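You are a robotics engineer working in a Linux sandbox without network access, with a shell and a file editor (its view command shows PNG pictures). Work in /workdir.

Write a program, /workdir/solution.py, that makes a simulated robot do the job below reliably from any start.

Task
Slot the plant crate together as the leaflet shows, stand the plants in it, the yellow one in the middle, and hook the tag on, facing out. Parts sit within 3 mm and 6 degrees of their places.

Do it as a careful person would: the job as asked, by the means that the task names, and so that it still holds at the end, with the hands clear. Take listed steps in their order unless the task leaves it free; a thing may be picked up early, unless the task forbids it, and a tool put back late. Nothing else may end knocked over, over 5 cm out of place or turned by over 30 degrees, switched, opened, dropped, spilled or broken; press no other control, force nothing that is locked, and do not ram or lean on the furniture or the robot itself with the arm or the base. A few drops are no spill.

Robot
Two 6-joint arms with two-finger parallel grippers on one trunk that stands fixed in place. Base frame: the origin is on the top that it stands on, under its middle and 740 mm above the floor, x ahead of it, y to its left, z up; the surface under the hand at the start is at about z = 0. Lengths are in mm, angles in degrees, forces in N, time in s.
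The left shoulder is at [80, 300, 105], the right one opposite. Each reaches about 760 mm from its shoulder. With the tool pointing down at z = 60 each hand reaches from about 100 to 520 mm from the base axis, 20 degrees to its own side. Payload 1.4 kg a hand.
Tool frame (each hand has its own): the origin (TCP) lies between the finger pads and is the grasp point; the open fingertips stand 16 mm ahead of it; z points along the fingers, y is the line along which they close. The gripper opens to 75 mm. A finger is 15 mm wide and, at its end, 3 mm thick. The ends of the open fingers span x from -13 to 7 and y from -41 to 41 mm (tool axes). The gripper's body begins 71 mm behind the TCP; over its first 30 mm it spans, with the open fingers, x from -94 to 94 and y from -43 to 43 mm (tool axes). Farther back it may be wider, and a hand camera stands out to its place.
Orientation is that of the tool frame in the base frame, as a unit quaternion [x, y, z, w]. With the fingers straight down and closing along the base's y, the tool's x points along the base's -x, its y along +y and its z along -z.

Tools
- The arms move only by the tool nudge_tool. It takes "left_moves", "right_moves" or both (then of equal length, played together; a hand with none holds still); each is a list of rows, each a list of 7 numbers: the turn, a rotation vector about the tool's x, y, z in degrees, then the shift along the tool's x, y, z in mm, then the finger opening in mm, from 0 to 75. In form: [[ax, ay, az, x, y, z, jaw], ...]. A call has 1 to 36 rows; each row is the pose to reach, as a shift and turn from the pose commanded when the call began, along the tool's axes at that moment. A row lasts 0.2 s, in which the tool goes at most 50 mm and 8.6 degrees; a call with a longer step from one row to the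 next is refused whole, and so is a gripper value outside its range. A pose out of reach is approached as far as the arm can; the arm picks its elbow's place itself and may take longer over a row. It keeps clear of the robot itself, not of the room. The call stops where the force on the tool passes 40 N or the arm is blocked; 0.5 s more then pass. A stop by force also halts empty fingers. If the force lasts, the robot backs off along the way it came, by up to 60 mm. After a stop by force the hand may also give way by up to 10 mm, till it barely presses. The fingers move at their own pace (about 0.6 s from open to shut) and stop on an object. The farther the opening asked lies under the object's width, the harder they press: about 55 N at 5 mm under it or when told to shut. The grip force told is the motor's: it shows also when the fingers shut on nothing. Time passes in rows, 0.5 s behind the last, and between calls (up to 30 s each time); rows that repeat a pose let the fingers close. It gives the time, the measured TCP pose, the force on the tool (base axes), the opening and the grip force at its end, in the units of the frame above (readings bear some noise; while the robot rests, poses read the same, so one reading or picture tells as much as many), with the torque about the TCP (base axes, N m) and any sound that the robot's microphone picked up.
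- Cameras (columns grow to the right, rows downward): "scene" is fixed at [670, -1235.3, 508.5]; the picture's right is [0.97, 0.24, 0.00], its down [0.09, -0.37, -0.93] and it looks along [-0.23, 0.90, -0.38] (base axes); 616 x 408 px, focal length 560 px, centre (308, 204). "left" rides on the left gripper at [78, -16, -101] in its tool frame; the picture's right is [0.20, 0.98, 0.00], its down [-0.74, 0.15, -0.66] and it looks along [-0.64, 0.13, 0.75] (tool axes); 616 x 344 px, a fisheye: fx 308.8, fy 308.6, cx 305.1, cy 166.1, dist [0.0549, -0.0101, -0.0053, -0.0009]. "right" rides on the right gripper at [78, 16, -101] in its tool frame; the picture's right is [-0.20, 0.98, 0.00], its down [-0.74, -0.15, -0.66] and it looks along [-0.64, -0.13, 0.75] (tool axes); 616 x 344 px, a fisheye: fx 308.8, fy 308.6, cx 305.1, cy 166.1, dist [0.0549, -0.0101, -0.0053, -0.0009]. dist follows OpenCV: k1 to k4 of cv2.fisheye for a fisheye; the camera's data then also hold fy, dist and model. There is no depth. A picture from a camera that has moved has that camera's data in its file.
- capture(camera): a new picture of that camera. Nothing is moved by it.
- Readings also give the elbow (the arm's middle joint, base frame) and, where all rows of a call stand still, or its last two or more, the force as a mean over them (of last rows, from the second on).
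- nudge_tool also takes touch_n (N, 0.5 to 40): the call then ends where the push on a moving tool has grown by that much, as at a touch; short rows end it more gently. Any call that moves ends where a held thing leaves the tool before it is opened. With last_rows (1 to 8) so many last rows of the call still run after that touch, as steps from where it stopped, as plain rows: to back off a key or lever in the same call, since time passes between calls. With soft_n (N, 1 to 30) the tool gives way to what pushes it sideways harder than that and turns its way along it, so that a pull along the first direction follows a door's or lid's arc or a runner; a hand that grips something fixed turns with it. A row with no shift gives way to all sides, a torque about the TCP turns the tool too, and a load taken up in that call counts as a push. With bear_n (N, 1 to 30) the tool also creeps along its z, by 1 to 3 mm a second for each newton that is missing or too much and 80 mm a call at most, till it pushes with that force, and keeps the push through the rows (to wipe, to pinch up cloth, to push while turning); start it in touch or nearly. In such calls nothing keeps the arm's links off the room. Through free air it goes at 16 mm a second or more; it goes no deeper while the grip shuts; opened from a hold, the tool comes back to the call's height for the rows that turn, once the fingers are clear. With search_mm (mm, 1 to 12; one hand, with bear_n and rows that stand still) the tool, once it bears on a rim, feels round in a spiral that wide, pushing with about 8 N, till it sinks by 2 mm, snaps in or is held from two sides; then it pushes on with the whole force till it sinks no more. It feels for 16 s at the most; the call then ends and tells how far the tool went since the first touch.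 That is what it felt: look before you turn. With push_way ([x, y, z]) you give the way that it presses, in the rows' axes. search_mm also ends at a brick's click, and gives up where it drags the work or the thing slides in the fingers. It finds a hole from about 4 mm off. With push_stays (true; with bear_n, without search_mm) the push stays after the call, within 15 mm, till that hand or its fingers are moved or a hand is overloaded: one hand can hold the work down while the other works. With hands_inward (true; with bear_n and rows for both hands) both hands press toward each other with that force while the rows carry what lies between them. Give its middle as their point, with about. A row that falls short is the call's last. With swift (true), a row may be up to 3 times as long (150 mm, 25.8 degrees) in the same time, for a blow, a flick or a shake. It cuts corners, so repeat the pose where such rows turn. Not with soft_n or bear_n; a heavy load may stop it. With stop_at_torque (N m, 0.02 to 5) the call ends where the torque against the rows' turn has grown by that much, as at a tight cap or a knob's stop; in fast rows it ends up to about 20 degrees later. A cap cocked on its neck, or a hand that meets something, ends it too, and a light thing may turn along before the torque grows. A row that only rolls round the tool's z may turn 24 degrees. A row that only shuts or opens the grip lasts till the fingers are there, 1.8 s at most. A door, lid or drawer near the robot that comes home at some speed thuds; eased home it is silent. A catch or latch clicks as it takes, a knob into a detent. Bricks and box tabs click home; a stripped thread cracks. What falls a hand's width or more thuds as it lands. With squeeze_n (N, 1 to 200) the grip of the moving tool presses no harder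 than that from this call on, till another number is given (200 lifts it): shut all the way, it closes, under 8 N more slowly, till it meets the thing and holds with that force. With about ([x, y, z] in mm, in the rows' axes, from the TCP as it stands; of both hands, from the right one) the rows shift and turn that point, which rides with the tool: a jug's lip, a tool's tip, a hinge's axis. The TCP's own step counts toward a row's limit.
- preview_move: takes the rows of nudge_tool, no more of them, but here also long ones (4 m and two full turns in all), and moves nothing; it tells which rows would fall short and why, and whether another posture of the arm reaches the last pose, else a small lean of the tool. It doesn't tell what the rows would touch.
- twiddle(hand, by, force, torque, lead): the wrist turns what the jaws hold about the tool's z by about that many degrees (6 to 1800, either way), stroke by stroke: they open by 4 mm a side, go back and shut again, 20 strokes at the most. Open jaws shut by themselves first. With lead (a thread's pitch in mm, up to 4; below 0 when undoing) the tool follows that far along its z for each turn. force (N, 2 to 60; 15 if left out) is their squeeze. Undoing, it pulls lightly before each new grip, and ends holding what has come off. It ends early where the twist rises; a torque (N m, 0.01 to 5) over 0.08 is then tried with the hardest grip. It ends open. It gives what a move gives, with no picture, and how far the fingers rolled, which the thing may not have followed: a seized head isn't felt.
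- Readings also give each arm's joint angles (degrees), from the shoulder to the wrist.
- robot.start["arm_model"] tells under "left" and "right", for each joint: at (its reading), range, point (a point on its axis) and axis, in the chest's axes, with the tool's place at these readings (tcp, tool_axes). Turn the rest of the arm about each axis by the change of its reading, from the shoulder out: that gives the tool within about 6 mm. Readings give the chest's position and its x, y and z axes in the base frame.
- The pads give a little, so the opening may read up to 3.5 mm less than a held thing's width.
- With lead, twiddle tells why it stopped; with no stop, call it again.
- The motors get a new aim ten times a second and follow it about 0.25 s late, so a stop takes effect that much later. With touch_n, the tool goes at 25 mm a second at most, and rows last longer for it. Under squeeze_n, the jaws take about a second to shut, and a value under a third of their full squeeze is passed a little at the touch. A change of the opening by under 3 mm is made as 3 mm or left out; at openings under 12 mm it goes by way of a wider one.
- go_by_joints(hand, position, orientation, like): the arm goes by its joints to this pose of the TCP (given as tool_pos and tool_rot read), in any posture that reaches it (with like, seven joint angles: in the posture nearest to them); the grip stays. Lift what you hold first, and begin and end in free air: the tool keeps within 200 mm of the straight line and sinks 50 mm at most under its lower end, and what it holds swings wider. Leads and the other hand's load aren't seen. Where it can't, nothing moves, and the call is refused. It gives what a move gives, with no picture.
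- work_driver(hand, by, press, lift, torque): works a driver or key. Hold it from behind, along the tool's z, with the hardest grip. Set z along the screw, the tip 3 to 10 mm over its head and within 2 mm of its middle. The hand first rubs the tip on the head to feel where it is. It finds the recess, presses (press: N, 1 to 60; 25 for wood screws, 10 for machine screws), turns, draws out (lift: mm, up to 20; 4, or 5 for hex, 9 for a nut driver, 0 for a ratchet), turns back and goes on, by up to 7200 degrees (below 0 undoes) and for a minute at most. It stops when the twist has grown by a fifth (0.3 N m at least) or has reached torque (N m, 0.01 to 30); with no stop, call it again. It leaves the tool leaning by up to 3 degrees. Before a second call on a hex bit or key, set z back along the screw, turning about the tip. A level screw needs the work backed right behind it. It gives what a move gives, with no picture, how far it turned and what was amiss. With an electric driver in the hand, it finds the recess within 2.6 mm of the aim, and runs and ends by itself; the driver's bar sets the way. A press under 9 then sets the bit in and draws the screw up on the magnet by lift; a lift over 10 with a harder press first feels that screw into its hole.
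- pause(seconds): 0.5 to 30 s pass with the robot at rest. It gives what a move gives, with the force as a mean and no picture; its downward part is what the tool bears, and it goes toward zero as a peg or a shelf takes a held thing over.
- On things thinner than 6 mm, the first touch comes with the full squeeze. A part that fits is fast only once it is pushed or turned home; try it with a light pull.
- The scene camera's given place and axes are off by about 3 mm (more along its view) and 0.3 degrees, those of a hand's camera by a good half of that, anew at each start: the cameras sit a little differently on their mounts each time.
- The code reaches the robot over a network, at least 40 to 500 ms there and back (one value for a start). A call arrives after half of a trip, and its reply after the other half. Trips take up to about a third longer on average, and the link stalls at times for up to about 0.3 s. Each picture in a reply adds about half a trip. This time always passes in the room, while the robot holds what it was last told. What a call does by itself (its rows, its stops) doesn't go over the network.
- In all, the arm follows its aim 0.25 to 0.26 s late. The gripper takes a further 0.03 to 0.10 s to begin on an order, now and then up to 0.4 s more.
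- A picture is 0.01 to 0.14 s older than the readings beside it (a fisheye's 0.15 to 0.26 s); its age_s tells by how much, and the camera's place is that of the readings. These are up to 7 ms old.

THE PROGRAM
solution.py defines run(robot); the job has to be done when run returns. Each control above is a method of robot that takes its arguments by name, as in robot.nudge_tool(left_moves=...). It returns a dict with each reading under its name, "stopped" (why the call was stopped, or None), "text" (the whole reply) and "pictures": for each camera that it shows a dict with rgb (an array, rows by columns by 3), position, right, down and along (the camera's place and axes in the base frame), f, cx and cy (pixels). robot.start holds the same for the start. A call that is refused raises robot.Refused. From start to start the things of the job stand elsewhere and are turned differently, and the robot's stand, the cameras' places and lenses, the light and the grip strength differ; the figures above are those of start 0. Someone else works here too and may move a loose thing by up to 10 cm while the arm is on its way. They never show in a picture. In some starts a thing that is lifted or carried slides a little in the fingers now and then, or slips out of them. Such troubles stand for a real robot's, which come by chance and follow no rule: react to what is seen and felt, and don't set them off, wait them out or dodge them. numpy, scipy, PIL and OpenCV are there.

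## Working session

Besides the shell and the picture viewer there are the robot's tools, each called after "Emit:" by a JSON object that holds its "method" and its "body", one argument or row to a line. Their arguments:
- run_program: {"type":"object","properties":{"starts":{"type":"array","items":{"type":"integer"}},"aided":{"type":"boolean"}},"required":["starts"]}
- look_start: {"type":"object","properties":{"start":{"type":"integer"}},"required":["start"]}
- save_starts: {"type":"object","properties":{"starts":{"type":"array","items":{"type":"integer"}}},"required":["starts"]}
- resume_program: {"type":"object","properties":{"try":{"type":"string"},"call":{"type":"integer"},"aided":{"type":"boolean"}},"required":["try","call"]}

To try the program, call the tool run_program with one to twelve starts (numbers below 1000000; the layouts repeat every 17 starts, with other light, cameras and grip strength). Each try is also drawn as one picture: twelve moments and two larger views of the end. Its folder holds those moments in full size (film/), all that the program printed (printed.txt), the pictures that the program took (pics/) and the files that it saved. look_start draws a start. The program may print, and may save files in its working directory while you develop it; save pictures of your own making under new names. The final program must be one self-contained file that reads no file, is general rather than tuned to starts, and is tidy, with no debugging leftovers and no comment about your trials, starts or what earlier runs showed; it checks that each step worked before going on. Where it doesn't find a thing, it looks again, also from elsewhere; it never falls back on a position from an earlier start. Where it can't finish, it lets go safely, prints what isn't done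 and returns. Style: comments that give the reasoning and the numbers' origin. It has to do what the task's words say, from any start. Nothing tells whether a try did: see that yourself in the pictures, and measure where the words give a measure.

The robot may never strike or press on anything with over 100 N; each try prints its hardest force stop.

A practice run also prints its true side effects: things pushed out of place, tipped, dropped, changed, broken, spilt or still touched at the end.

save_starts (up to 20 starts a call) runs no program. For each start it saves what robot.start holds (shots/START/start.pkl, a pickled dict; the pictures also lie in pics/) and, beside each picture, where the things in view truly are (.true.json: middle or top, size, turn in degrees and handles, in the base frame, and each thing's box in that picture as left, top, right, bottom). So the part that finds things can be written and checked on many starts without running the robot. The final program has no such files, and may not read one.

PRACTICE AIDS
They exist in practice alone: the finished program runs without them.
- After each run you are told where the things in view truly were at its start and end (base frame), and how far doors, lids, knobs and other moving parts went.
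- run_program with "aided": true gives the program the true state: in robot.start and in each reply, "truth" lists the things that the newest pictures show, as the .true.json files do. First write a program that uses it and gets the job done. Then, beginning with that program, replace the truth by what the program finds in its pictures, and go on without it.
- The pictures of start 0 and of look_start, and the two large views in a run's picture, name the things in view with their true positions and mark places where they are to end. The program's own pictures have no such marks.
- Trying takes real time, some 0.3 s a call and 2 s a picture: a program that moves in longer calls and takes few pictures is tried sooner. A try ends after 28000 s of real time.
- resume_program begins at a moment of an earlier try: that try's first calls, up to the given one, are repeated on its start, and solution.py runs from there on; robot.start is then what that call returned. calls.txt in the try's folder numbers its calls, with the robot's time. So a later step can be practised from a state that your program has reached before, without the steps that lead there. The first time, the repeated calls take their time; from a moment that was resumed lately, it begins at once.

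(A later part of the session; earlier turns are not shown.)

```bash
cd /workdir && cat src/a_shapes.py
```

```text
"""Slot the plant crate together, stand the plants in it and hook the tag on.

The right arm does all of it; the left one stays where it is, clear of the leaflet.
The joint readings are degrees off while the joinery has 0.75 mm of play, so every
fit is made by the hand camera: outlines of the kit's parts are matched to the
picture, and a Kalman filter keeps the arm's errors, the places of the things and
the seat of the held part in the fingers.  Lengths are in mm, angles in degrees.
"""
import collections
import contextlib
import copy
import functools
import itertools
from dataclasses import dataclass, replace

import cv2
import numpy as np
from scipy.linalg import block_diag
from scipy.optimize import least_squares
from scipy.spatial import ConvexHull, cKDTree
from scipy.spatial.transform import Rotation


class Retry(Exception):
    """The step at hand has to be planned anew."""


class Moved(Retry):
    """A thing is not where the map has it."""

    def __init__(self, thing):
        super().__init__('the %s is not where it was' % thing.name)
        self.thing = thing


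class GiveUp(Exception):
    """The job cannot be finished."""


# ---------------------------------------------------------------- poses (4 x 4)

inv = np.linalg.inv
norm = np.linalg.norm
UP = np.array([0., 0., 1.])


def pose(rotation=np.eye(3), position=(0, 0, 0)):
    position = np.asarray(position, float)
    T = np.zeros(np.broadcast_shapes(rotation.shape[:-2], position.shape[:-1]) + (4, 4))
    T[..., :3, :3], T[..., :3, 3], T[..., 3, 3] = rotation, position, 1
    return T


def turn(vector):
    vector = np.asarray(vector, float)
    matrices = Rotation.from_rotvec(vector.reshape(-1, 3), degrees=True).as_matrix()
    return matrices.reshape(vector.shape + (3,))


def turn_of(T):
    vectors = Rotation.from_matrix(T[..., :3, :3].reshape(-1, 3, 3)).as_rotvec(degrees=True)
    return vectors.reshape(T.shape[:-2] + (3,))


def twist(v):
    """Pose from a shift and a rotation vector."""
    return pose(turn(v[..., 3:]), v[..., :3])


def untwist(T):
    return np.concatenate([T[..., :3, 3], turn_of(T)], -1)


def flat(x=0., y=0., yaw=0., z=0.):
    return pose(turn([0, 0, yaw]), (x, y, z))


def yaw_of(T):
    return np.degrees(np.arctan2(T[1, 0], T[0, 0]))


def shifted(T, shift):
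    return pose(position=shift) @ T


def backed(T, distance):
    """The tool pose drawn back along its fingers."""
    return T @ flat(z=-distance)


def aim(position, heading, tilt):
    """Tool pose that closes level, its fingers tilted from straight down toward the heading."""
    return pose(turn([0, 0, heading]) @ turn([0, -tilt, 0]) @ np.diag([-1., 1, -1]), position)


def apply(T, points):
    return np.asarray(points) @ np.swapaxes(T[..., :3, :3], -1, -2) + T[..., None, :3, 3]


def unit(v):
    return v / (norm(v, axis=-1, keepdims=True) + 1e-12)


# ---------------------------------------------------------------- the kit
# All sizes were measured on the kit with the hand camera.

class Shape:
    """Edge samples to match in pictures, boxes that hide edges, and solids to keep clear of."""

    def __init__(self, is_round=False):
        self.points, self.tangents, self.bevels = np.zeros((3, 0, 3))
        self.line, self.weight = np.zeros(0, int), np.zeros(0)
        self.boxes, self.solids, self.is_round = [], [], is_round

    def add(self, points, tangents, weight=1., bevel=(0, 0, 0)):
        """The bevel leads from the axis of a rounded edge out to where a sharp one would be."""
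        self.points = np.vstack([self.points, points])
        self.tangents = np.vstack([self.tangents, tangents])
        self.bevels = np.vstack([self.bevels, np.tile(bevel, (len(points), 1))])
        self.line = np.r_[self.line, np.full(len(points), self.line.max(initial=0) + 1)]
        self.weight = np.r_[self.weight, np.full(len(points), weight)]

    def edge(self, a, b, weight=1., count=None, bevel=(0, 0, 0)):
        a, b = np.array(a, float), np.array(b, float)
        length = norm(b - a)
        count = count or max(3, round(length / (1.5 if length < 30 else 3)))
        end = min(1 / length, .2)  # corners are blurred in the picture
        along = end + (1 - 2 * end) * (np.arange(count) + .5) / count
        self.add(a + along[:, None] * (b - a), np.tile(unit(b - a), (count, 1)), weight, bevel)

    def loop(self, corners, z, weight=1., count=None):
        for a, b in zip(corners, np.roll(corners, -1, 0)):
            self.edge((*a, z), (*b, z), weight, count)

    def prism(self, corners, low, high, weight=1., count=None):
        self.loop(corners, low, weight, count)
        self.loop(corners, high, weight, count)
        for corner in corners:
            self.edge((*corner, low), (*corner, high), weight)

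    def arc(self, x, z, radius, first=0, last=354, count=60):
        a = np.radians(np.linspace(first, last, count))
        self.add(np.c_[x + radius * np.cos(a), radius * np.sin(a), np.full(count, z)],
                 np.c_[-np.sin(a), np.cos(a), np.zeros(count)])

    def box(self, x0, x1, y0, y1, z0, z1):
        self.boxes.append([[x0, y0, z0], [x1, y1, z1]])

    def solid(self, x, y, length, width, low, high, radius=0.):
        self.solids.append([x, y, (low + high) / 2, length / 2, width / 2, (high - low) / 2, radius])

    def block(self, x, y, length, width, low, high, weight=1.):
        self.prism(rectangle(x, y, length, width), low, high, weight)
        self.box(x - length / 2, x + length / 2, y - width / 2, y + width / 2, low, high)
        self.solid(x, y, length, width, low, high)

    def skin(self):
        """Points (x, y, z, radius) that stand for the shape while it is carried."""
        x, y, z, dx, dy, dz, radius = self.solids[0]
        if self.is_round:
            plan = [(radius * np.cos(a), radius * np.sin(a)) for a in np.arange(8) * np.pi / 4]
        else:
            plan = itertools.product(np.linspace(-dx, dx, 2 + int(dx / 15)), (-dy, dy))
        return np.array([(x + a, y + b, z + c, 0) for a, b in plan for c in (-dz, 0, dz)])


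def rectangle(x, y, length, width):
    return np.array([(-1, -1), (1, -1), (1, 1), (-1, 1)]) * (length / 2, width / 2) + (x, y)


FLOOR_TOP, BOARD_TOP = 20., 8.
MORTISES = [(112, 45, 180), (112, -45, 90), (-112, 45, -90), (-112, -45, 0)]  # x, y, post's yaw
POT_HOLES, POT_HOLE_BOTTOM = (-66, 66, 0), 8.
POST_HEIGHT, TENON, SLAT_HEIGHT = 58., 11., 50.
GROOVE_OFFSET = -2.5  # of a groove's middle from the post's, toward the outside of the crate
TAG_ON_STAND = flat(0, -100, 0, 48)


def floor_shape():
    s = Shape()
    s.block(0, 0, 252, 118, 0, FLOOR_TOP, .3)  # rounded and pale like the table: counts less
    for x, y, _ in MORTISES:
        s.loop(rectangle(x, y, 14.5, 14.5), FLOOR_TOP, count=8)
    for x in POT_HOLES:
        s.arc(x, FLOOR_TOP, 22)
    return s


def post_shape():
    """Origin in the middle of the shoulder; the grooves, 7.5 wide and 6 deep, open to +x and +y."""
    s = Shape()
    h, e, a, b = 11.9, 5.9, GROOVE_OFFSET - 3.75, GROOVE_OFFSET + 3.75
    s.prism(np.array([(-h, -h), (h, -h), (h, a), (e, a), (e, b), (h, b),
                      (h, h), (b, h), (b, e), (a, e), (a, h), (-h, h)]), 0, POST_HEIGHT, count=6)
    for plan in (-h, h, -h, a), (-h, a, -h, h), (-h, e, -h, e), (b, h, b, h):
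        s.box(*plan, 0, POST_HEIGHT)
    s.loop(rectangle(0, 0, 13, 13), -TENON, count=8)
    for corner in rectangle(0, 0, 13, 13):
        s.edge((*corner, -TENON), (*corner, 0))
    s.box(-6.5, 6.5, -6.5, 6.5, -TENON, 1)
    s.solid(0, 0, 24, 24, -TENON, POST_HEIGHT)
    return s


def slat_shape(length):
    """Origin in the middle of the lower edge; the long edges are rounded, the ends cut square."""
    s = Shape()
    x, r = length / 2, 1.3
    for side in -1, 1:
        for z, out in (0, -r), (SLAT_HEIGHT, r):
            s.edge((-x, 3 * side, z), (x, 3 * side, z), bevel=(0, r * side, out))
            s.edge((x * side, -2.5, z), (x * side, 2.5, z), count=6)
        for y in -3, 3:
            s.edge((x * side, y, r), (x * side, y, SLAT_HEIGHT - r))
    s.box(-x, x, -3, 3, 0, SLAT_HEIGHT)
    s.solid(0, 0, length, 6, 0, SLAT_HEIGHT)
    return s


@functools.cache
def pot_shape(far=200., high=150.):
    """Origin under the pot; the outline is the one seen from (-far, 0, high)."""
    s = Shape(is_round=True)
    # The flanks lie where the sight lines touch the cone and the band that tops it.
    cone, band = np.degrees(np.arccos(np.clip([-(19 + .145 * high) / far, -26.4 / far], -.95, .95)))
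    for side in 1, -1:
        s.edge(turn([0, 0, side * cone]) @ (19, 0, 0), turn([0, 0, side * cone]) @ (23.9, 0, 34), count=20)
        s.edge(turn([0, 0, side * band]) @ (26.4, 0, 38), turn([0, 0, side * band]) @ (26.4, 0, 50), count=6)
    s.arc(0, 0, 19, *((cone + 8, 352 - cone, 20) if high > -10 else (0, 351, 40)))
    s.arc(0, 38, 26.4, band + 5, 355 - band, 24)
    if high < 60:
        s.arc(0, 50, 26.4, band + 5, 355 - band, 24)
    else:  # from above the rim shows against the soil, and at its sides
        s.arc(0, 50, 23.3, 95, 265, 30)
        s.arc(0, 50, 26.4, 70, band, 6)
        s.arc(0, 50, 26.4, 360 - band, 290, 6)
        share = (38 - s.points[:, 2:]) / (high - s.points[:, 2:])
        under_band = norm((s.points + share * ((-far, 0, high) - s.points))[:, :2], axis=1) < 26.9
        s.weight[under_band & (s.points[:, 2] < 37)] = 0
    for top in 10, 24:
        s.box(0, 12, -16 - .145 * top, 16 + .145 * top, top - 9, 50)
    s.box(0, 12, -24, 24, 36, 49)
    s.box(-15, 15, -22, 22, 55, 90)  # the flowers
    s.solid(0, 0, 0, 0, 0, 91, 26.5)
    return s


def tag_shape():
    """Origin under the middle of the hook's bridge; the writing faces -y."""
    s = Shape()
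    s.loop(np.array([(-25, -7), (25, -7), (25, -4), (12, -4),
                     (12, 7), (-12, 7), (-12, -4), (-25, -4)]), 3, count=8)
    for y, width, low in (-5.5, 50, -31), (5.5, 24, -12):  # the plate and the hook's leg
        s.loop(rectangle(0, y, width, 3), low, count=8)
        for corner in rectangle(0, y, width, 3):
            s.edge((*corner, low), (*corner, 3))
        s.box(-width / 2, width / 2, y - 1.5, y + 1.5, low, 3)
    s.box(-12, 12, -7, 7, 0, 3)
    s.solid(0, 0, 50, 14, -31, 3)
    return s


POST_SOCKETS = [flat(x, -110, yaw, 20) for x, yaw in ((-78, 0), (-26, 90), (26, 90), (78, 0))]
LONG_HOLDERS = [flat(0, y, 0, BOARD_TOP) for y in (60, 120)]
END_HOLDERS = [flat(x, -20, 0, BOARD_TOP) for x in (-58, 58)]


def rack_shape():
    """The board that holds the timber."""
    s = Shape()
    s.block(0, 0, 240, 300, 0, BOARD_TOP, .4)
    s.block(0, -110, 210, 40, BOARD_TOP, 20, .5)
    for holders, length in (LONG_HOLDERS, 140), (END_HOLDERS, 50):
        for holder, side in itertools.product(holders, (-7.6, 7.6)):
            s.block(holder[0, 3], holder[1, 3] + side, length, 8.2, BOARD_TOP, 19.5, .3)
    return s


def tray_shape():
    """The board that holds the plants, with the tag's stand."""
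    s = Shape()
    s.block(0, 0, 240, 300, 0, BOARD_TOP, .4)
    s.block(*TAG_ON_STAND[:2, 3], 80, 6, BOARD_TOP, TAG_ON_STAND[2, 3])
    return s


@dataclass(eq=False)
class Grip:
    """One way of holding a part."""
    width: float    # between the fingers
    opening: float  # of the fingers on the way in
    release: float  # of the fingers when letting go
    squeeze: float  # N
    run_in: float   # the fingers are clear of the part this far back along the tool
    turns: list     # that leave the part looking the same
    choices: list   # (tool pose on the part, cost)

    def __post_init__(self):
        self.grasps, self.costs = (np.array(column) for column in zip(*self.choices))


@dataclass(eq=False)
class Kind:
    """How one kind of part is taken and fitted."""
    name: str
    shape: Shape
    grip: Grip
    lift: float   # the part is free of its holder this far up
    rims: tuple   # the part meets a rim of its seat this far above home
    foot: float   # height on the part of the face that meets the rim
    play: tuple   # at the rim: along x, along y, and half the length that has to go in
    doubt: tuple  # how far the camera may misjudge x, y and yaw
    slack: tuple  # how far the part may stray in its seat: shift and turn


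def choices(x, z, headings, tilts, best, extra=0):
    """The camera sees most of the work at the best tilt, so others cost a little."""
    return [(aim((x, 0, z), h, t), extra + abs(t - best) / 10) for h in headings for t in tilts]


def yaws(step):
    return [flat(yaw=yaw) for yaw in range(0, 360, step)]


POST = Kind('post', post_shape(),
            Grip(24, 44, 38, 200, 45, yaws(360), choices(0, 44, (0, 90, 180, 270), range(5, 50, 5), 15)),
            25, (TENON,), -TENON, (.75, .75, 0), (.6, .3, 0), (.6, .6, .1, .15, .15, 2))
LONG = Kind('long slat', slat_shape(210),
            Grip(6, 30, 22, 200, 35, yaws(180), choices(-62, 42, (0,), range(0, 40, 5), 15)),
            22, (POST_HEIGHT,), 0, (1, .75, 105), (.8, .3, .2), (.7, .6, .1, .7, .05, .25))
END = Kind('end slat', slat_shape(76),
           Grip(6, 30, 20, 200, 40, yaws(180), choices(0, 42, (0,), range(5, 55, 5), 15)
                + choices(0, 50, (0,), range(0, 25, 5), 15, extra=30)),  # shallow, for where it lies on a post
           25, (POST_HEIGHT,), 0, (1, .75, 38), (.8, .3, .3), (.7, .6, .1, .7, .1, .6))
# A plant is taken by the band under its rim, and gently; the farthest ones need the fingertips.
POT = Kind('plant', pot_shape(),
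           Grip(53, 75, 62, 10, 70, yaws(15),
                [(backed(aim((-3, 0, 55 - t / 9), 0, t), short), abs(t - 20) / 10 + short)
                 for short in (0, 6) for t in (*range(10, 50, 5), *range(50, 66, 3))]),
           25, (12,), 0, (2.5, 2.5, 0), (1, 1, 0), (1.5, 1.5, .3, .7, .7, .01))
# The tag is held by the fingertips, as one of them has to pass between the slat and the flowers.
TAG = Kind('tag', tag_shape(),
           Grip(14, 34, 20, 15, 35, yaws(360),
                [(backed(T, 8) @ flat(x=x), cost + x / 2) for x in (0, 5)
                 for T, cost in choices(0, 0, (0, 180), np.arange(20, 56, 2.5), 25)]),
           42, (31, 12), -12, (2, 1, 12), (.5, .5, .5), (1.5, .7, .2, 1.5, .3, 1.5))


class Piece:
    """A shape and its pose on the thing that bears it."""

    def __init__(self, shape, at=np.eye(4), kind=None):
        self.shape, self.kind = shape, kind
        self.settle(at)

    def settle(self, at):
        self.at = self.rest = at

    @property
    def lies(self):
        return self.at[2, 2] < .7

    def likely(self):
        """Where it was seen last, but standing as gravity makes it."""
        stray = inv(self.rest) @ self.at
        return self.rest @ flat(*np.clip(stray[:2, 3], -3, 3), yaw_of(stray))


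class Thing:
    """Pieces that stand level and move together; slot is their place in the filter's state."""

    def __init__(self, name, slot, pieces):
        self.name, self.slot, self.pieces = name, slot, pieces
        self.z, self.known = 0., False

    def of(self, kind):
        return [p for p in self.pieces if p.kind is kind]

    @property
    def ample(self):
        """So many edge samples tell the thing from a chance match."""
        return 40 if self.pieces[0].kind else 100
```

```bash
cd /workdir && cat src/c_arm.py
```

```text
# ---------------------------------------------------------------- the arm

JOINTS = [0, 1, 3, 4, 5, 6]  # the third of the seven readings belongs to no joint


class Arm:
    """Kinematics of the right arm; every method also takes stacks of joint angles or poses."""

    def __init__(self, start):
        model = start['arm_model']['right']
        chest = pose(np.array(start['chest axes'], float).T, start['chest position'])
        self.at, self.range = np.array(model['at'])[JOINTS], np.array(model['range'])[JOINTS]
        self.points = apply(chest, np.array(model['point'])[JOINTS])
        self.axes = unit(np.array(model['axis'])[JOINTS] @ chest[:3, :3].T)
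        self.cross = np.array([np.cross(np.eye(3), axis) for axis in self.axes])
        self.tool = chest @ pose(Rotation.from_matrix(np.array(model['tool_axes']).T).as_matrix(), model['tcp'])
        self.base = self.points[0] * (1, 1, 0)

    def links(self, q):
        a = np.radians(q - self.at)[..., None, None]
        R = np.eye(3) + np.sin(a) * self.cross + (1 - np.cos(a)) * (self.cross @ self.cross)
        M = pose(R, self.points - (R @ self.points[..., None])[..., 0])
        for i in range(1, 6):
            M[..., i, :, :] = M[..., i - 1, :, :] @ M[..., i, :, :]
        return M

    def forward(self, q):
        return self.links(q)[..., 5, :, :] @ self.tool

    def inverse(self, T, q=None):
        """Joint angles, elbow up, by damped least squares; NaN where the arm is too short."""
        if q is None:
            wrist = (T @ (-45, 0, -165, 1))[..., :3] - self.base  # where the last two axes meet
            bearing = np.degrees(np.arctan2(wrist[..., 1], wrist[..., 0]))
            roll = (bearing - np.degrees(np.arctan2(-T[..., 0, 1], T[..., 1, 1])) + 180) % 360 - 180
            q = np.stack(np.broadcast_arrays(bearing, 10, 95, 55, 90, roll), -1)
        q = np.broadcast_to(q, T.shape[:-2] + (6,))
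        for _ in range(30):
            M = self.links(q)
            tool = M[..., 5, :, :] @ self.tool
            error = np.concatenate([(T - tool)[..., :3, 3], 200 * np.radians(turn_of(T @ inv(tool)))], -1)
            if np.abs(error).max() < .01:
                break
            axes = (M[..., :3, :3] @ self.axes[..., None])[..., 0]
            points = (M[..., :3, :3] @ self.points[..., None])[..., 0] + M[..., :3, 3]
            J = np.concatenate([np.cross(axes, tool[..., None, :3, 3] - points), 200 * axes], -1)
            step = np.degrees(np.linalg.solve(J @ np.swapaxes(J, -1, -2) + 10 * np.eye(6), J @ error[..., None]))[..., 0]
            q = q + step / np.maximum(1, np.abs(step).max(-1, keepdims=True) / 25)
        return np.where(np.abs(error).max(-1, keepdims=True) < .1, q, np.nan)

    def room(self, q):
        """Degrees left to the nearest joint limit; the elbow counts as ending 15 short of straight."""
        low = self.range[:, 0] + (0, 0, 13, 0, 0, 0)
        return np.nan_to_num(np.minimum(q - low, self.range[:, 1] - q).min(-1), nan=-90)

    def bearing(self, point):
        x, y = (point - self.base)[:2]
        return np.degrees(np.arctan2(y, x))

    def around(self, bearing, radius, z):
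        return self.base + turn([0, 0, bearing]) @ (radius, 0, z)


class Belief:
    """Kalman filter over everything that the readings get wrong or do not tell."""
    OFFSET = slice(0, 6)   # true minus read joint angles; drifts slowly with the posture
    SLOP = slice(6, 12)    # backlash and reading noise; new after every move
    MOUNT = slice(12, 18)  # the camera on its bracket
    GRIP = slice(18, 24)   # the held part in the fingers, in tool axes
    THINGS = 24            # then x, y and yaw of each thing

    def __init__(self, arm, q, things):
        self.arm, self.q, self.grasp = arm, q, np.eye(4)
        self.x = np.zeros(self.THINGS + 3 * things)
        self.P = np.eye(len(self.x))
        # The first joint's offset only turns the whole map, so it can stay near zero.
        self.reset(self.OFFSET, 0, (.2, 1.5, 1.5, 2.5, 3, 3))
        self.reset(self.MOUNT, 0, (1.3, 1.3, 1.8, .15, .15, .15))
        self.moved(q)

    def reset(self, slot, value, spread):
        self.x[slot], self.P[slot, :], self.P[:, slot] = value, 0, 0
        self.loosen(slot, spread)

    def loosen(self, slot, spread):
        self.P[slot, slot] += np.diag(np.square(spread))

    def moved(self, q):
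        way = np.abs(q - self.q)
        self.loosen(self.OFFSET, np.sqrt(np.r_[.0005 * way[0], np.full(5, .0025 * way[1:].sum())]))
        self.reset(self.SLOP, 0, (.15, .1, .1, .15, .15, .15))
        self.q = q

    @property
    def offset(self):
        return self.x[self.OFFSET]

    def tool(self, x=None):
        x = self.x if x is None else x
        return self.arm.forward(self.q + x[..., self.OFFSET] + x[..., self.SLOP])

    def camera(self, x=None):
        x = self.x if x is None else x
        return self.tool(x) @ CAMERA @ twist(x[..., self.MOUNT])

    def in_hand(self, x=None):
        x = self.x if x is None else x
        return twist(x[..., self.GRIP]) @ self.grasp

    def place(self, thing, x=None):
        s = (self.x if x is None else x)[..., thing.slot]
        return pose(turn(s[..., 2:] * UP), s * (1, 1, 0) + thing.z * UP)

    def expect(self, where):
        """Pose in the camera frame of what lies at where(x), its slope in x, and its covariance."""
        states = self.x + .01 * np.vstack([np.zeros(len(self.x)), np.eye(len(self.x))])
        T = inv(self.camera(states)) @ where(states)
        slope = untwist(inv(T[0]) @ T[1:]).T / .01
        return T[0], slope, slope @ self.P @ slope.T + np.diag(np.square([.05] * 3 + [.03] * 3))

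    def update(self, expected, slope, spread, match):
        gain = self.P @ slope.T @ inv(spread)
        self.x = self.x + gain @ untwist(inv(expected) @ match.T)
        self.P = self.P - gain @ (spread - match.covariance) @ gain.T
        self.P = (self.P + self.P.T) / 2


class Hand:
    """Moves the right hand.  Poses given to it are true ones; the command is kept in read terms."""
    # Enough to take up the friction and backlash of the joints that a descent leaves still.
    # Sideways, the swings of the first and the fifth joint nearly cancel at the fingers.
    DITHER = np.array([-.9, 0, 0, 0, -1.5, -1.5])

    def __init__(self, robot, things):
        self.robot, self.arm = robot, Arm(robot.start)
        self.belief = Belief(self.arm, self.arm.at, things)
        self.note(robot.start)
        self.command, self.jaw = self.belief.q, self.width
        self.lag = np.zeros(6)  # command minus joint angles at the end of an eased approach
        self.shunned = []  # poses that have led to trouble

    def note(self, reply):
        read = pose(Rotation.from_quat(reply['right_tool_rot']).as_matrix(), reply['right_tool_pos'])
        self.belief.moved(self.refined(read, np.array(reply['right_joint angles'])[JOINTS]))
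        self.width = reply['right_width']

    def refined(self, read, q):
        """Poses are read more finely than joint angles."""
        better = self.arm.inverse(read, q)
        return q if np.isnan(better).any() else better

    def look(self):
        """A picture is older than its readings, so it only counts once the soft arm has stopped swinging."""
        for _ in range(4):
            view = View(self.robot.capture(camera='right')['pictures']['right'], self.width)
            before, self.belief.q = self.belief.q, self.refined(view.read_pose @ inv(CAMERA), self.belief.q)
            if norm((self.arm.forward(self.belief.q) - self.arm.forward(before))[:3, 3]) < 1.3:
                break
            self.note(self.robot.pause(seconds=1))
        return view

    def joints(self, T):
        """Readings at which the tool truly is at T."""
        q = self.arm.inverse(T) - self.belief.offset
        if np.isnan(q).any():
            self.balk(T.reshape(-1, 4, 4)[-1], 'a pose is out of reach')
        return q

    def balk(self, T, why):
        self.shunned.append(T)
        raise Retry(why)

    def play(self, path, jaw=None, **options):
        """One row for each set of joint angles, and one more so that the arm is at rest for a picture."""
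        goal = self.arm.forward(path[-1] + self.belief.offset)
        if (self.arm.room(np.array(path)) < -2).any():
            self.balk(goal, 'a pose is out of reach')
        self.jaw = self.jaw if jaw is None else jaw
        path = list(path) + [path[-1]]
        for first in range(0, len(path), 36):
            part = np.array(path[first:first + 36])
            steps = untwist(inv(self.arm.forward(self.command)) @ self.arm.forward(part))
            rows = np.c_[steps[:, 3:], steps[:, :3], np.full(len(part), self.jaw)]
            try:
                reply = self.robot.nudge_tool(right_moves=rows.tolist(), **options)
            except self.robot.Refused as why:
                self.balk(goal, 'a move was refused: %s' % why)
            self.note(reply)
            if reply['stopped'] or 'out of reach' in reply['text']:
                self.command = self.belief.q  # the command stays about where the tool got to
                if 'left the tool' in reply['text']:
                    raise Retry('a part has slipped')
                self.balk(goal, reply['stopped'] or 'a row fell short')
            self.command = part[-1]

    def rows(self, knots, pace=35.):
        """Joint angles along straight runs from the command through the knots, pace mm a row at most."""
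        path, last = [], self.command
        for knot in knots:
            fine = self.arm.forward(np.linspace(last, knot, 21))
            steps = untwist(inv(fine[:-1]) @ fine[1:])
            count = 20 * max(norm(steps[:, :3], axis=1).max() / pace, norm(steps[:, 3:], axis=1).max() / 7.5)
            path += list(np.linspace(last, knot, int(count) + 2)[1:])
            last = knot
        return path

    def slide(self, shift, pace=8., **options):
        """Straight on by a true shift, whatever the command is ahead of the tool."""
        T = self.arm.forward(self.command + self.belief.offset)
        count = int(norm(shift) / pace) + 1
        self.play(self.joints(shifted(T, np.linspace(0, shift, count + 1)[1:])), **options)

    def line(self, T, away):
        """Joint angles from T + away to T; slow at the end, or the stretched arm swings by a centimetre."""
        far = norm(away)
        distances = np.r_[np.arange(far, 14, -7), np.arange(min(14, far), 0, -2), 0]
        return self.joints(shifted(T, distances[:, None] * unit(away)))

    def straight(self, T, rest=0):
        """To T, which is turned much as the tool is, and stay there for so many rows."""
        line = self.line(T, (self.arm.forward(self.command + self.belief.offset) - T)[:3, 3])
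        self.play(self.rows(line) + rest * [line[-1]])

    def ease(self, T, away, lead=()):
        """Come in straight from T + away, each joint from the same side every time.

        The joints stick and slip by over a millimetre in small moves, but such an approach
        ends at the same lag behind the command to about 0.3 mm, and the lag can be learnt.
        """
        line = self.line(T, away) + self.lag
        swing = [line[0] + share * self.DITHER for share in (0, 1, 1, .66, .33)]
        self.play(self.rows([*lead, line[0]], 20) + swing + list(line))

    def learn(self, reached, gain=1.):
        """Take the lag from the true pose in which the last eased approach ended."""
        self.lag = np.clip(self.lag + gain * (self.command - self.joints(reached) - self.lag), -2, 2)

    def set_jaw(self, opening, **options):
        self.play([self.command] * 2, opening, **options)

    def relax(self):
        """Take the spring out of the soft joints, so that nothing jumps when the fingers open."""
        self.play(self.rows([self.belief.q], 8))


# ---------------------------------------------------------------- keeping clear

# Points on a finger (x, y outward from the pad, z, radius), then the body, camera and wrist.
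FINGER_SKIN = np.array([(x, y, z, 1) for z, plan in {
    15: ((5, 1), (-6, 1)), 0: ((5, 1), (4, 6), (-15, 1)), -15: ((5, 1), (4, 12), (-27, 1)),
    -30: ((5, 1), (4, 18), (-20, 10), (-41, 1)), -46: ((4, 1), (4, 25), (-30, 14), (-64, 2)),
    -60: ((4, 25), (-45, 18), (-90, 4))}.items() for x, y in plan], float)
BODY_SKIN = np.array([(x, y, -86, 15) for x in (-10, -45, -80) for y in (-28, 28)]
                     + [(88, 18, -113, 24), (45, 10, -122, 12), (-45, 0, -125, 38), (-45, 0, -165, 42)], float)
# Solids (x, y, z, half sizes, radius): the arm's own column and shoulder, with the margin that the robot
# keeps from them, then the trunk's foot, neck and leaning pole.
TRUNK = [(60, -300, 75, 0, 0, 75, 64), (60, -300, 175, 0, 0, 25, 45), (5, 0, 22, 0, 0, 23, 50),
         (5, 0, 75, 0, 0, 30, 30)] + [(-20 * i, 0, 100 + 55 * i, 0, 0, 28, 28) for i in range(1, 6)]
CRUISE = 92.  # the lowest point of hand and load travels this high: over the posts, which are 78
OWN_ROOM = 400.  # the hand starts within this radius of its base, so nothing tall stands there


def skin(opening, load=None):
    finger = FINGER_SKIN + (0, opening / 2, 0, 0)
    return np.vstack([finger, finger * (1, -1, 1, 1), BODY_SKIN] + ([] if load is None else [load]))


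def lowest(T, points):
    return (apply(T, points[:, :3])[..., 2] - points[:, 3]).min(-1)


class Space:
    """The solids on the table, inside a fence round the work: the leaflet stands just outside it."""

    def __init__(self, hand, bodies, without=()):
        self.arm = arm = hand.arm
        self.offset, self.shunned = hand.belief.offset, hand.shunned
        self.solids = [(np.eye(4), np.array(s, float)) for s in TRUNK]
        corners = [arm.around(a, OWN_ROOM, 0) for a in range(0, 360, 10)]
        for piece, T in bodies:
            corners += list(apply(T, piece.shape.skin()[:, :3]))
            if piece not in without:
                self.solids += [(inv(T), np.array(s)) for s in piece.shape.solids]
        self.fence = ConvexHull(np.array(corners)[:, :2]).equations

    def beyond(self, points):
        """How far the points lie outside the fence."""
        return (points[..., :2] @ self.fence[:, :2].T + self.fence[:, 2]).max(-1)

    def gaps(self, T, points, ground=0.):
        """Distance of the hand at the poses T from each solid, from the fence and from the ground."""
        P, radius = apply(T, points[:, :3]).astype(np.float32), points[:, 3].astype(np.float32)
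        gaps = []
        for back, s in self.solids:
            d = np.abs(apply(back.astype(np.float32), P) - s[:3].astype(np.float32)) - s[3:6].astype(np.float32)
            side = np.hypot(*np.maximum(d[..., :2], 0).T).T + np.minimum(d[..., :2].max(-1), 0) - s[6]
            gap = np.hypot(np.maximum(side, 0), np.maximum(d[..., 2], 0)) + np.minimum(np.maximum(side, d[..., 2]), 0)
            gaps.append((gap - radius).min(-1))
        # The leaflet leans back, so the fence may do so too.
        gaps.append((25 - self.beyond(P) + .25 * P[..., 2] - radius).min(-1))
        gaps.append((P[..., 2] - radius).min(-1) - ground)
        return np.stack(gaps, -1)

    def cost(self, T, points):
        """How cramped the poses T are, for the hand and for the joints; infinite where they fail."""
        room = self.arm.room(self.arm.inverse(T) - self.offset)
        cost = np.full(room.shape, np.inf)
        able = room > 2
        if able.any():
            gaps = self.gaps(T[able], points)
            least = gaps.min(-1)  # the solids are a little too large, so a slight overlap may yet pass
            cost[able] = (np.maximum(15 - room[able], 0) ** 2 / 10 + (np.maximum(12 - gaps, 0) ** 2).sum(-1) / 10
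                          + np.where(least < -2, np.inf, 15 * np.maximum(2 - least, 0)))
            for bad in self.shunned:
                cost[able] += 25 * np.exp(-((untwist(inv(bad) @ T[able]) / np.repeat((50, 10), 3)) ** 2).sum(-1))
        return cost

    def above(self, T, points):
        """The nearest pose at cruising height; the wrist only gets there leaning outward or drawn in."""
        if lowest(T, points) >= CRUISE and self.arm.room(self.arm.inverse(T) - self.offset) > 2.5:
            return T
        out = turn([0, 0, self.arm.bearing(T[:3, 3])])
        ways = np.array(list(itertools.product(range(0, 35, 5), (0, 20, 45, 80, 130, 200), (0, 22))))
        poses = pose(turn(-ways[:, :1] * out[:, 1]) @ T[:3, :3], T[:3, 3] - ways[:, 1:2] * out[:, 0])
        poses[:, 2, 3] += np.maximum(CRUISE - lowest(poses, points), 0) + ways[:, 2]
        cost = self.cost(poses, points) + ways @ (.3, .08, .08)
        if np.isinf(cost.min()):
            raise Retry('no way up to cruising height')
        return poses[cost.argmin()]

    def route(self, start, end, points, rng, ground=0.):
        """Knots of a way in joint space: straight if that is clear, else the best of random detours."""
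        ends = self.arm.forward(np.array([start, end]) + self.offset)
        tight = self.gaps(ends, points, ground)
        share = np.linspace(0, 1, 9)[1:, None]

        def cost(vias):
            knots = np.concatenate([np.tile(start, (len(vias), 1, 1)), vias, np.tile(end, (len(vias), 1, 1))], 1)
            q = (knots[:, :-1, None] * (1 - share) + knots[:, 1:, None] * share).reshape(len(vias), -1, 6)
            T = self.arm.forward(q + self.offset)
            # 18 mm of air are wanted, less only near an end that is tighter itself.
            distance = norm(T[..., None, :3, 3] - ends[:, :3, 3], axis=-1)[..., None]
            wanted = np.minimum(18, (tight - 2 + .1 * distance).min(-2))
            short = np.maximum(wanted - self.gaps(T, points, ground), 0).max(-1)
            strain = (short ** 2).mean(1) + 10 * (np.maximum(1.5 - self.arm.room(q), 0) ** 2).mean(1)
            swing = norm(np.diff(knots, axis=1), axis=2).sum(1)
            length = distance[:, 0, 0, 0] + norm(np.diff(T[..., :3, 3], axis=1), axis=2).sum(1)
            return strain, strain + .01 * swing + .02 * length

        best = np.linspace(start, end, 4)[1:3]
        strain, least = cost(best[None])
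        if strain[0] < .3:
            return [end]
        size = min(norm(end - start) / 40 + .3, 1.5) * np.array([5, 10, 10, 10, 8, 10])
        for scale in 1, 1, .7, .5, .3, .2:
            common = rng.normal(size=(24, 1, 6))
            vias = best + scale * size * (.8 * common + .6 * rng.normal(size=(24, 2, 6)))
            total = cost(vias)[1]
            if total.min() < least:
                best, least = vias[total.argmin()], total.min()
        return [*best, end]
```

```bash
cd /workdir && cat src/b_vision.py
```

```text
# ---------------------------------------------------------------- pictures

# The hand camera on the tool, from the robot's description; the filter finds the rest.
CAMERA = pose(Rotation.from_matrix([[-.203, -.7405, -.643], [.979, -.1535, -.133],
                                    [0, -.655, .754]]).as_matrix(), (77.6, 16, -101.1))
# Corners of a finger in the tool frame; y counts outward from its pad.
FINGER = np.array([(4, 0, 16.5), (-4, 0, 16.5), (4, 2, 16.5), (3, 9, -7.5), (-17, 0, -3),
                   (3, 25, -46), (-45, 1, -35), (4, 25, -68), (4, 0, -68), (-60, 1, -55)], float)
SIGHT = unit(np.array([-.45, -.05, .89]))  # from the camera past the fingertips, in tool axes
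DIRECTIONS = 8  # edge directions told apart in a search


class View:
    """One picture of the hand camera, with the gripper masked out."""

    def __init__(self, picture, opening):
        axes = np.array([picture['right'], picture['down'], picture['along']], float).T
        self.read_pose = pose(Rotation.from_matrix(axes).as_matrix(), picture['position'])
        self.focal = np.array([picture['f'], picture['fy']])
        self.centre = np.array([picture['cx'], picture['cy']])
        self.lens = np.r_[np.asarray(picture['dist'])[::-1], 1]
        self.rgb = np.ascontiguousarray(picture['rgb'])
        self.image = cv2.GaussianBlur(self.rgb.astype(np.float32), (0, 0), .6)
        self.size = np.array(self.rgb.shape[1::-1])
        self.maps = {}
        free = np.ones(self.rgb.shape[:2], np.uint8)
        fingers = [(FINGER + (0, opening / 2, 0)) * (1, side, 1) for side in (-1, 1)]
        solids = [f[part] for f in fingers for part in (np.r_[0:5], np.r_[0, 3:10])]
        solids.append([(x, y, z) for x in (8, -60) for y in (-55, 55) for z in (-64, -90)])
        for corners in solids:
            outline = self.project(apply(inv(CAMERA), corners)).astype(np.int32)
            cv2.fillConvexPoly(free, cv2.convexHull(outline), 0)
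        self.free = cv2.erode(free, np.ones((11, 11), np.uint8))

    def without(self, bodies):
        """The same picture with these bodies (shape, pose in the camera frame) masked out too."""
        view = copy.copy(self)
        view.free, view.maps = self.free.copy(), {}
        for shape, T in bodies:
            outline = self.project(apply(T, shape.skin()[:, :3])).astype(np.int32)
            cv2.fillConvexPoly(view.free, cv2.convexHull(outline), 0)
        return view

    def bend(self, angle):
        return angle * np.polyval(self.lens, angle * angle)

    def project(self, points):
        r = np.hypot(points[..., 0], points[..., 1]) + 1e-9
        angle = np.minimum(np.arctan2(r, points[..., 2]), 1.5)
        return self.centre + self.focal * points[..., :2] * (self.bend(angle) / r)[..., None]

    def rays(self, pixels):
        d = (pixels - self.centre) / self.focal
        table = np.linspace(0, 1.4, 300)
        angle = np.interp(norm(d, axis=-1, keepdims=True), self.bend(table), table)
        return np.concatenate([unit(d) * np.sin(angle), np.cos(angle)], -1)

    def cells(self, pixels, before_fingers=False):
        """Row, column and whether the room shows there."""
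        inside = ((pixels > 3) & (pixels < self.size - 4)).all(-1)
        column, row = np.moveaxis(np.clip(np.rint(pixels).astype(int), 0, self.size - 1), -1, 0)
        return row, column, inside & ((self.free[row, column] > 0) | before_fingers)

    def edge_maps(self, blur):
        """How much each pixel looks like an edge in each direction, 0 to 1, spread by blur pixels."""
        if blur not in self.maps:
            image = np.sqrt(self.image + 8) * 2  # evens out the grain between dark and bright
            gx, gy = cv2.Sobel(image, cv2.CV_32F, 1, 0), cv2.Sobel(image, cv2.CV_32F, 0, 1)
            angles = np.arange(DIRECTIONS) * np.pi / DIRECTIONS
            across = np.array([contrast(gy * np.cos(a) - gx * np.sin(a)) for a in angles], np.float32)
            maps = np.clip((across - 2 * np.roll(across, DIRECTIONS // 2, 0)) / 6, 0, 1) * self.free
            square = np.ones((2 * blur + 1,) * 2, np.uint8)
            self.maps[blur] = np.array([cv2.GaussianBlur(cv2.dilate(m, square), (0, 0), .6 * blur)
                                        for m in maps])
        return self.maps[blur]

    def direction(self, points, tangents):
        d = self.project(points + tangents) - self.project(points)
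        return np.rint(np.arctan2(d[..., 1], d[..., 0]) / np.pi * DIRECTIONS).astype(int) % DIRECTIONS


def contrast(step):
    """Size of a step in red, green and blue; a change of hue counts double."""
    return np.sqrt(step.mean(-1) ** 2 + 4 * step.var(-1))


def facing(shape, T):
    """The shape and its pose T in the camera frame; a pot's outline is the one seen from there."""
    if not shape.is_round:
        return shape, T
    x, y, z = inv(T)[:3, 3]
    return (pot_shape(max(10, round(np.hypot(x, y), -1)), round(z, -1)),
            T @ flat(yaw=np.degrees(np.arctan2(-y, -x))))


def hidden(points, bodies):
    """Whether the sight line to each point (camera frame) passes through a box of the bodies."""
    result = np.zeros(len(points), bool)
    for shape, T in bodies:
        back = inv(T)
        ray = points @ back[:3, :3].T
        ray[np.abs(ray) < 1e-9] = 1e-9
        boxes = np.array(shape.boxes, float) + [[.05], [-.05]] - back[:3, 3]
        a, b = boxes[:, 0] / ray[:, None], boxes[:, 1] / ray[:, None]
        enter, leave = np.minimum(a, b).max(2), np.maximum(a, b).min(2)
        result |= ((enter < leave) & (enter < 1) & (leave > 0)).any(1)
    return result


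class Samples:
    """The edge samples of the bodies (shape, pose in the camera frame) that the picture can show."""

    def __init__(self, view, bodies, others):
        count = len(bodies)
        bodies = [facing(shape, T) for shape, T in bodies + others]
        points = np.vstack([apply(T, s.points) for s, T in bodies])
        tangents = np.vstack([s.tangents @ T[:3, :3].T for s, T in bodies])
        bevels = np.vstack([s.bevels @ T[:3, :3].T for s, T in bodies])
        owner = np.concatenate([np.full(len(s.line), i) for i, (s, _) in enumerate(bodies)])
        line = np.concatenate([s.line for s, _ in bodies]) + 1000 * owner
        weight = np.concatenate([s.weight for s, _ in bodies])
        pixels = view.project(points)
        along = view.project(points + .5 * tangents) - pixels
        end_on = norm(along, axis=1) * norm(points, axis=1) < .1 * view.focal[0]
        before_fingers = apply(CAMERA, points)[:, 0] > 6.5
        k = np.flatnonzero(view.cells(pixels, before_fingers)[2] & (points[:, 2] > 5) & ~end_on & (weight > 0))
        k = k[~hidden(points[k], bodies)]
        # A rounded edge shows inside the sharp one as an outline, and hardly at all as a crease.
        across = unit(np.cross(points, tangents))
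        out, radius = (across * bevels).sum(1), norm(bevels, axis=1) / np.sqrt(2)
        points = points - (np.sign(out) * np.maximum(np.abs(out) - radius, 0))[:, None] * across
        pixels, weight = view.project(points), np.where(np.abs(out) < radius, .15, weight)
        # Two edges that run side by side under 2.5 pixels apart blur into one: leave both out.
        a, b = k[cKDTree(pixels[k]).query_pairs(6, output_type='ndarray')].T
        along, apart = unit(along), pixels[a] - pixels[b]
        gap = np.abs(apart[:, 0] * along[a, 1] - apart[:, 1] * along[a, 0])
        clash = (line[a] != line[b]) & (np.abs((along[a] * along[b]).sum(1)) > .9) & (gap > .4) & (gap < 2.5)
        k = np.setdiff1d(k[owner[k] < count], np.r_[a[clash], b[clash]])
        self.points, self.tangents, self.pixels, self.along = points[k], tangents[k], pixels[k], along[k]
        self.owner, self.line, self.weight = owner[k], line[k], weight[k]


def find_edges(view, samples, reach):
    """For each sample: its normal, how far along it the picture has an edge, and how strong."""
    pixels, along, line = samples.pixels, samples.along, samples.line
    normal = along[:, ::-1] * (-1, 1)
    s = np.arange(-reach - 1, reach + 1.01, .5)
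    grid = (pixels[:, None, None] + s[:, None, None] * normal[:, None, None]
            + np.array([-1, 0, 1])[:, None] * along[:, None, None])
    grid = grid.reshape(len(pixels), -1, 2).astype(np.float32)
    profile = cv2.remap(view.image, grid, None, cv2.INTER_CUBIC, borderMode=cv2.BORDER_REPLICATE)
    profile = profile.reshape(len(pixels), len(s), 3, 3).mean(2)
    step, s = profile[:, 2:] - profile[:, :-2], s[1:-1]
    total, count = step.copy(), np.ones((len(pixels), 1, 1))
    for j in 1, 2:  # neighbours on the same edge vote together, against the wood's grain
        same = ((line[j:] == line[:-j]) & (norm(pixels[j:] - pixels[:-j], axis=1) < 9))[:, None, None]
        total[j:] += step[:-j] * same
        total[:-j] += step[j:] * same
        count[j:] += same
        count[:-j] += same
    size = contrast(total / count) * 8 / np.sqrt(np.abs(profile.mean((1, 2))) + 8)[:, None]
    peak = (size[:, 1:-1] >= size[:, :-2]) & (size[:, 1:-1] > size[:, 2:])
    score = np.where(peak, np.sqrt(size[:, 1:-1]) * np.exp(-.5 * (s[1:-1] / (.6 * reach)) ** 2), 0)
    i, j = np.arange(len(pixels)), score.argmax(1) + 1
    before, top, after = size[i, j - 1], size[i, j], size[i, j + 1]
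    offset = s[j] + .25 * (before - after) / np.minimum(before - 2 * top + after, -1e-6)
    return normal, np.clip(offset, -reach - 1, reach + 1), np.where(score.max(1) > 0, top, 0)


@dataclass
class Match:
    T: np.ndarray            # pose in the camera frame
    covariance: np.ndarray   # of a twist in its own axes
    places: np.ndarray       # of the pieces on it
    samples: Samples
    found: np.ndarray        # which samples lie on an edge of the picture
    surprise: float = 0.     # squared distance from the expected pose, in units of its spread

    @property
    def seen(self):
        return self.samples.weight.sum()

    @property
    def share(self):
        return (self.samples.weight * self.found).sum() / (self.seen + 5)

    @property
    def evidence(self):
        """Edges found less edges missed: unlike the share, it tells a grooved face from a plain one."""
        return self.seen * (self.share - .6)


def posed(pieces, T):
    return [(p.shape, T @ p.at) for p in pieces]


def fit(view, pieces, expected, spread, others, T):
    """Pull the outline, starting at T, onto the picture's edges, against a prior pose of that covariance.

    The first piece is rigid; each of the others may stray on it by the slack of its seat.
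    """
    likely = np.array([p.likely() for p in pieces])
    places, loose = likely.copy(), np.arange(1, len(pieces))
    prior = block_diag(inv(spread), *(np.diag(np.power(p.kind.slack, -2.)) for p in pieces[1:]))
    for reach in 7, 4, 3, 2, 2:
        samples = Samples(view, [(p.shape, T @ at) for p, at in zip(pieces, places)], others)
        if len(samples.line) < 12:
            return Match(T, spread, places, samples, np.zeros(len(samples.line), bool))
        normal, offset, strength = find_edges(view, samples, reach)
        target = samples.pixels + normal * offset[:, None]
        trust = samples.weight * np.clip((strength - 1) / 5, 0, 1)
        local = apply(inv(T @ places)[samples.owner], samples.points[:, None])
        for _ in range(3):
            frames = (T @ places)[samples.owner]
            points = apply(frames, local)[:, 0]
            pixels = view.project(points)
            miss = ((target - pixels) * normal).sum(1)
            slope = 10 * ((view.project(points + .1 * np.eye(3)[:, None]) - pixels) * normal).sum(2).T
            whole, own = slope @ T[:3, :3], (slope[:, None] @ frames[:, :3, :3])[:, 0]
            own = np.c_[own, np.radians(np.cross(local[:, 0], own))]
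            J = np.hstack([whole, np.radians(np.cross(apply(inv(T), points), whole))]
                          + [own * (samples.owner == i)[:, None] for i in loose])
            weighted = J.T * trust / (1 + (4 * miss / reach) ** 2) ** 2
            covariance = inv(weighted @ J + prior)
            strain = untwist(np.vstack([[inv(expected) @ T], (inv(likely) @ places)[1:]])).ravel()
            step = twist((covariance @ (weighted @ miss - prior @ strain)).reshape(-1, 6))
            T, places[1:] = T @ step[0], places[1:] @ step[1:]
    allowed = .6 + .35 * view.focal[0] / norm(points, axis=1)  # pixels, and the outline's 0.35 mm
    return Match(T, covariance[:6, :6], places, samples, (np.abs(miss) < allowed) & (strength > 2.5))


def likely_poses(view, samples, expected, spread, rng, count=3):
    """The best few of many poses drawn from the prior, scored on the blurred edge maps."""
    k = rng.choice(len(samples.line), 150, p=samples.weight / samples.weight.sum())
    direction = view.direction(samples.points[k], samples.tangents[k])
    poses = expected @ twist(1.6 * rng.normal(size=(4000, 6)) @ np.linalg.cholesky(spread).T)
    pixels = view.project(apply(poses @ inv(expected), samples.points[k]))
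    row, column, shows = view.cells(pixels)
    score = np.where(shows, view.edge_maps(2)[direction, row, column], .25).mean(1)
    best = []
    for _ in range(count):
        i = score.argmax()
        best.append(poses[i])
        score[np.abs(pixels[:, :15] - pixels[i, :15]).mean((1, 2)) < 2.5] = -1
    return best


def track(view, pieces, expected, spread, others, rng):
    """Fit from the expected pose and, unless that is plainly right, from other likely ones."""
    def surprise(match):
        jump = untwist(inv(expected) @ match.T)
        return jump @ inv(spread) @ jump

    matches = [fit(view, pieces, expected, spread, others, expected)]
    if matches[0].share < .8:
        samples = Samples(view, posed(pieces, expected), others)
        if len(samples.line) >= 12:
            matches += [fit(view, pieces, expected, spread, others, start)
                        for start in likely_poses(view, samples, expected, spread, rng)]
    match = max(matches, key=lambda m: m.share - .005 * surprise(m) + .02 * (m is matches[0]))
    match.surprise = surprise(match)
    return match
```

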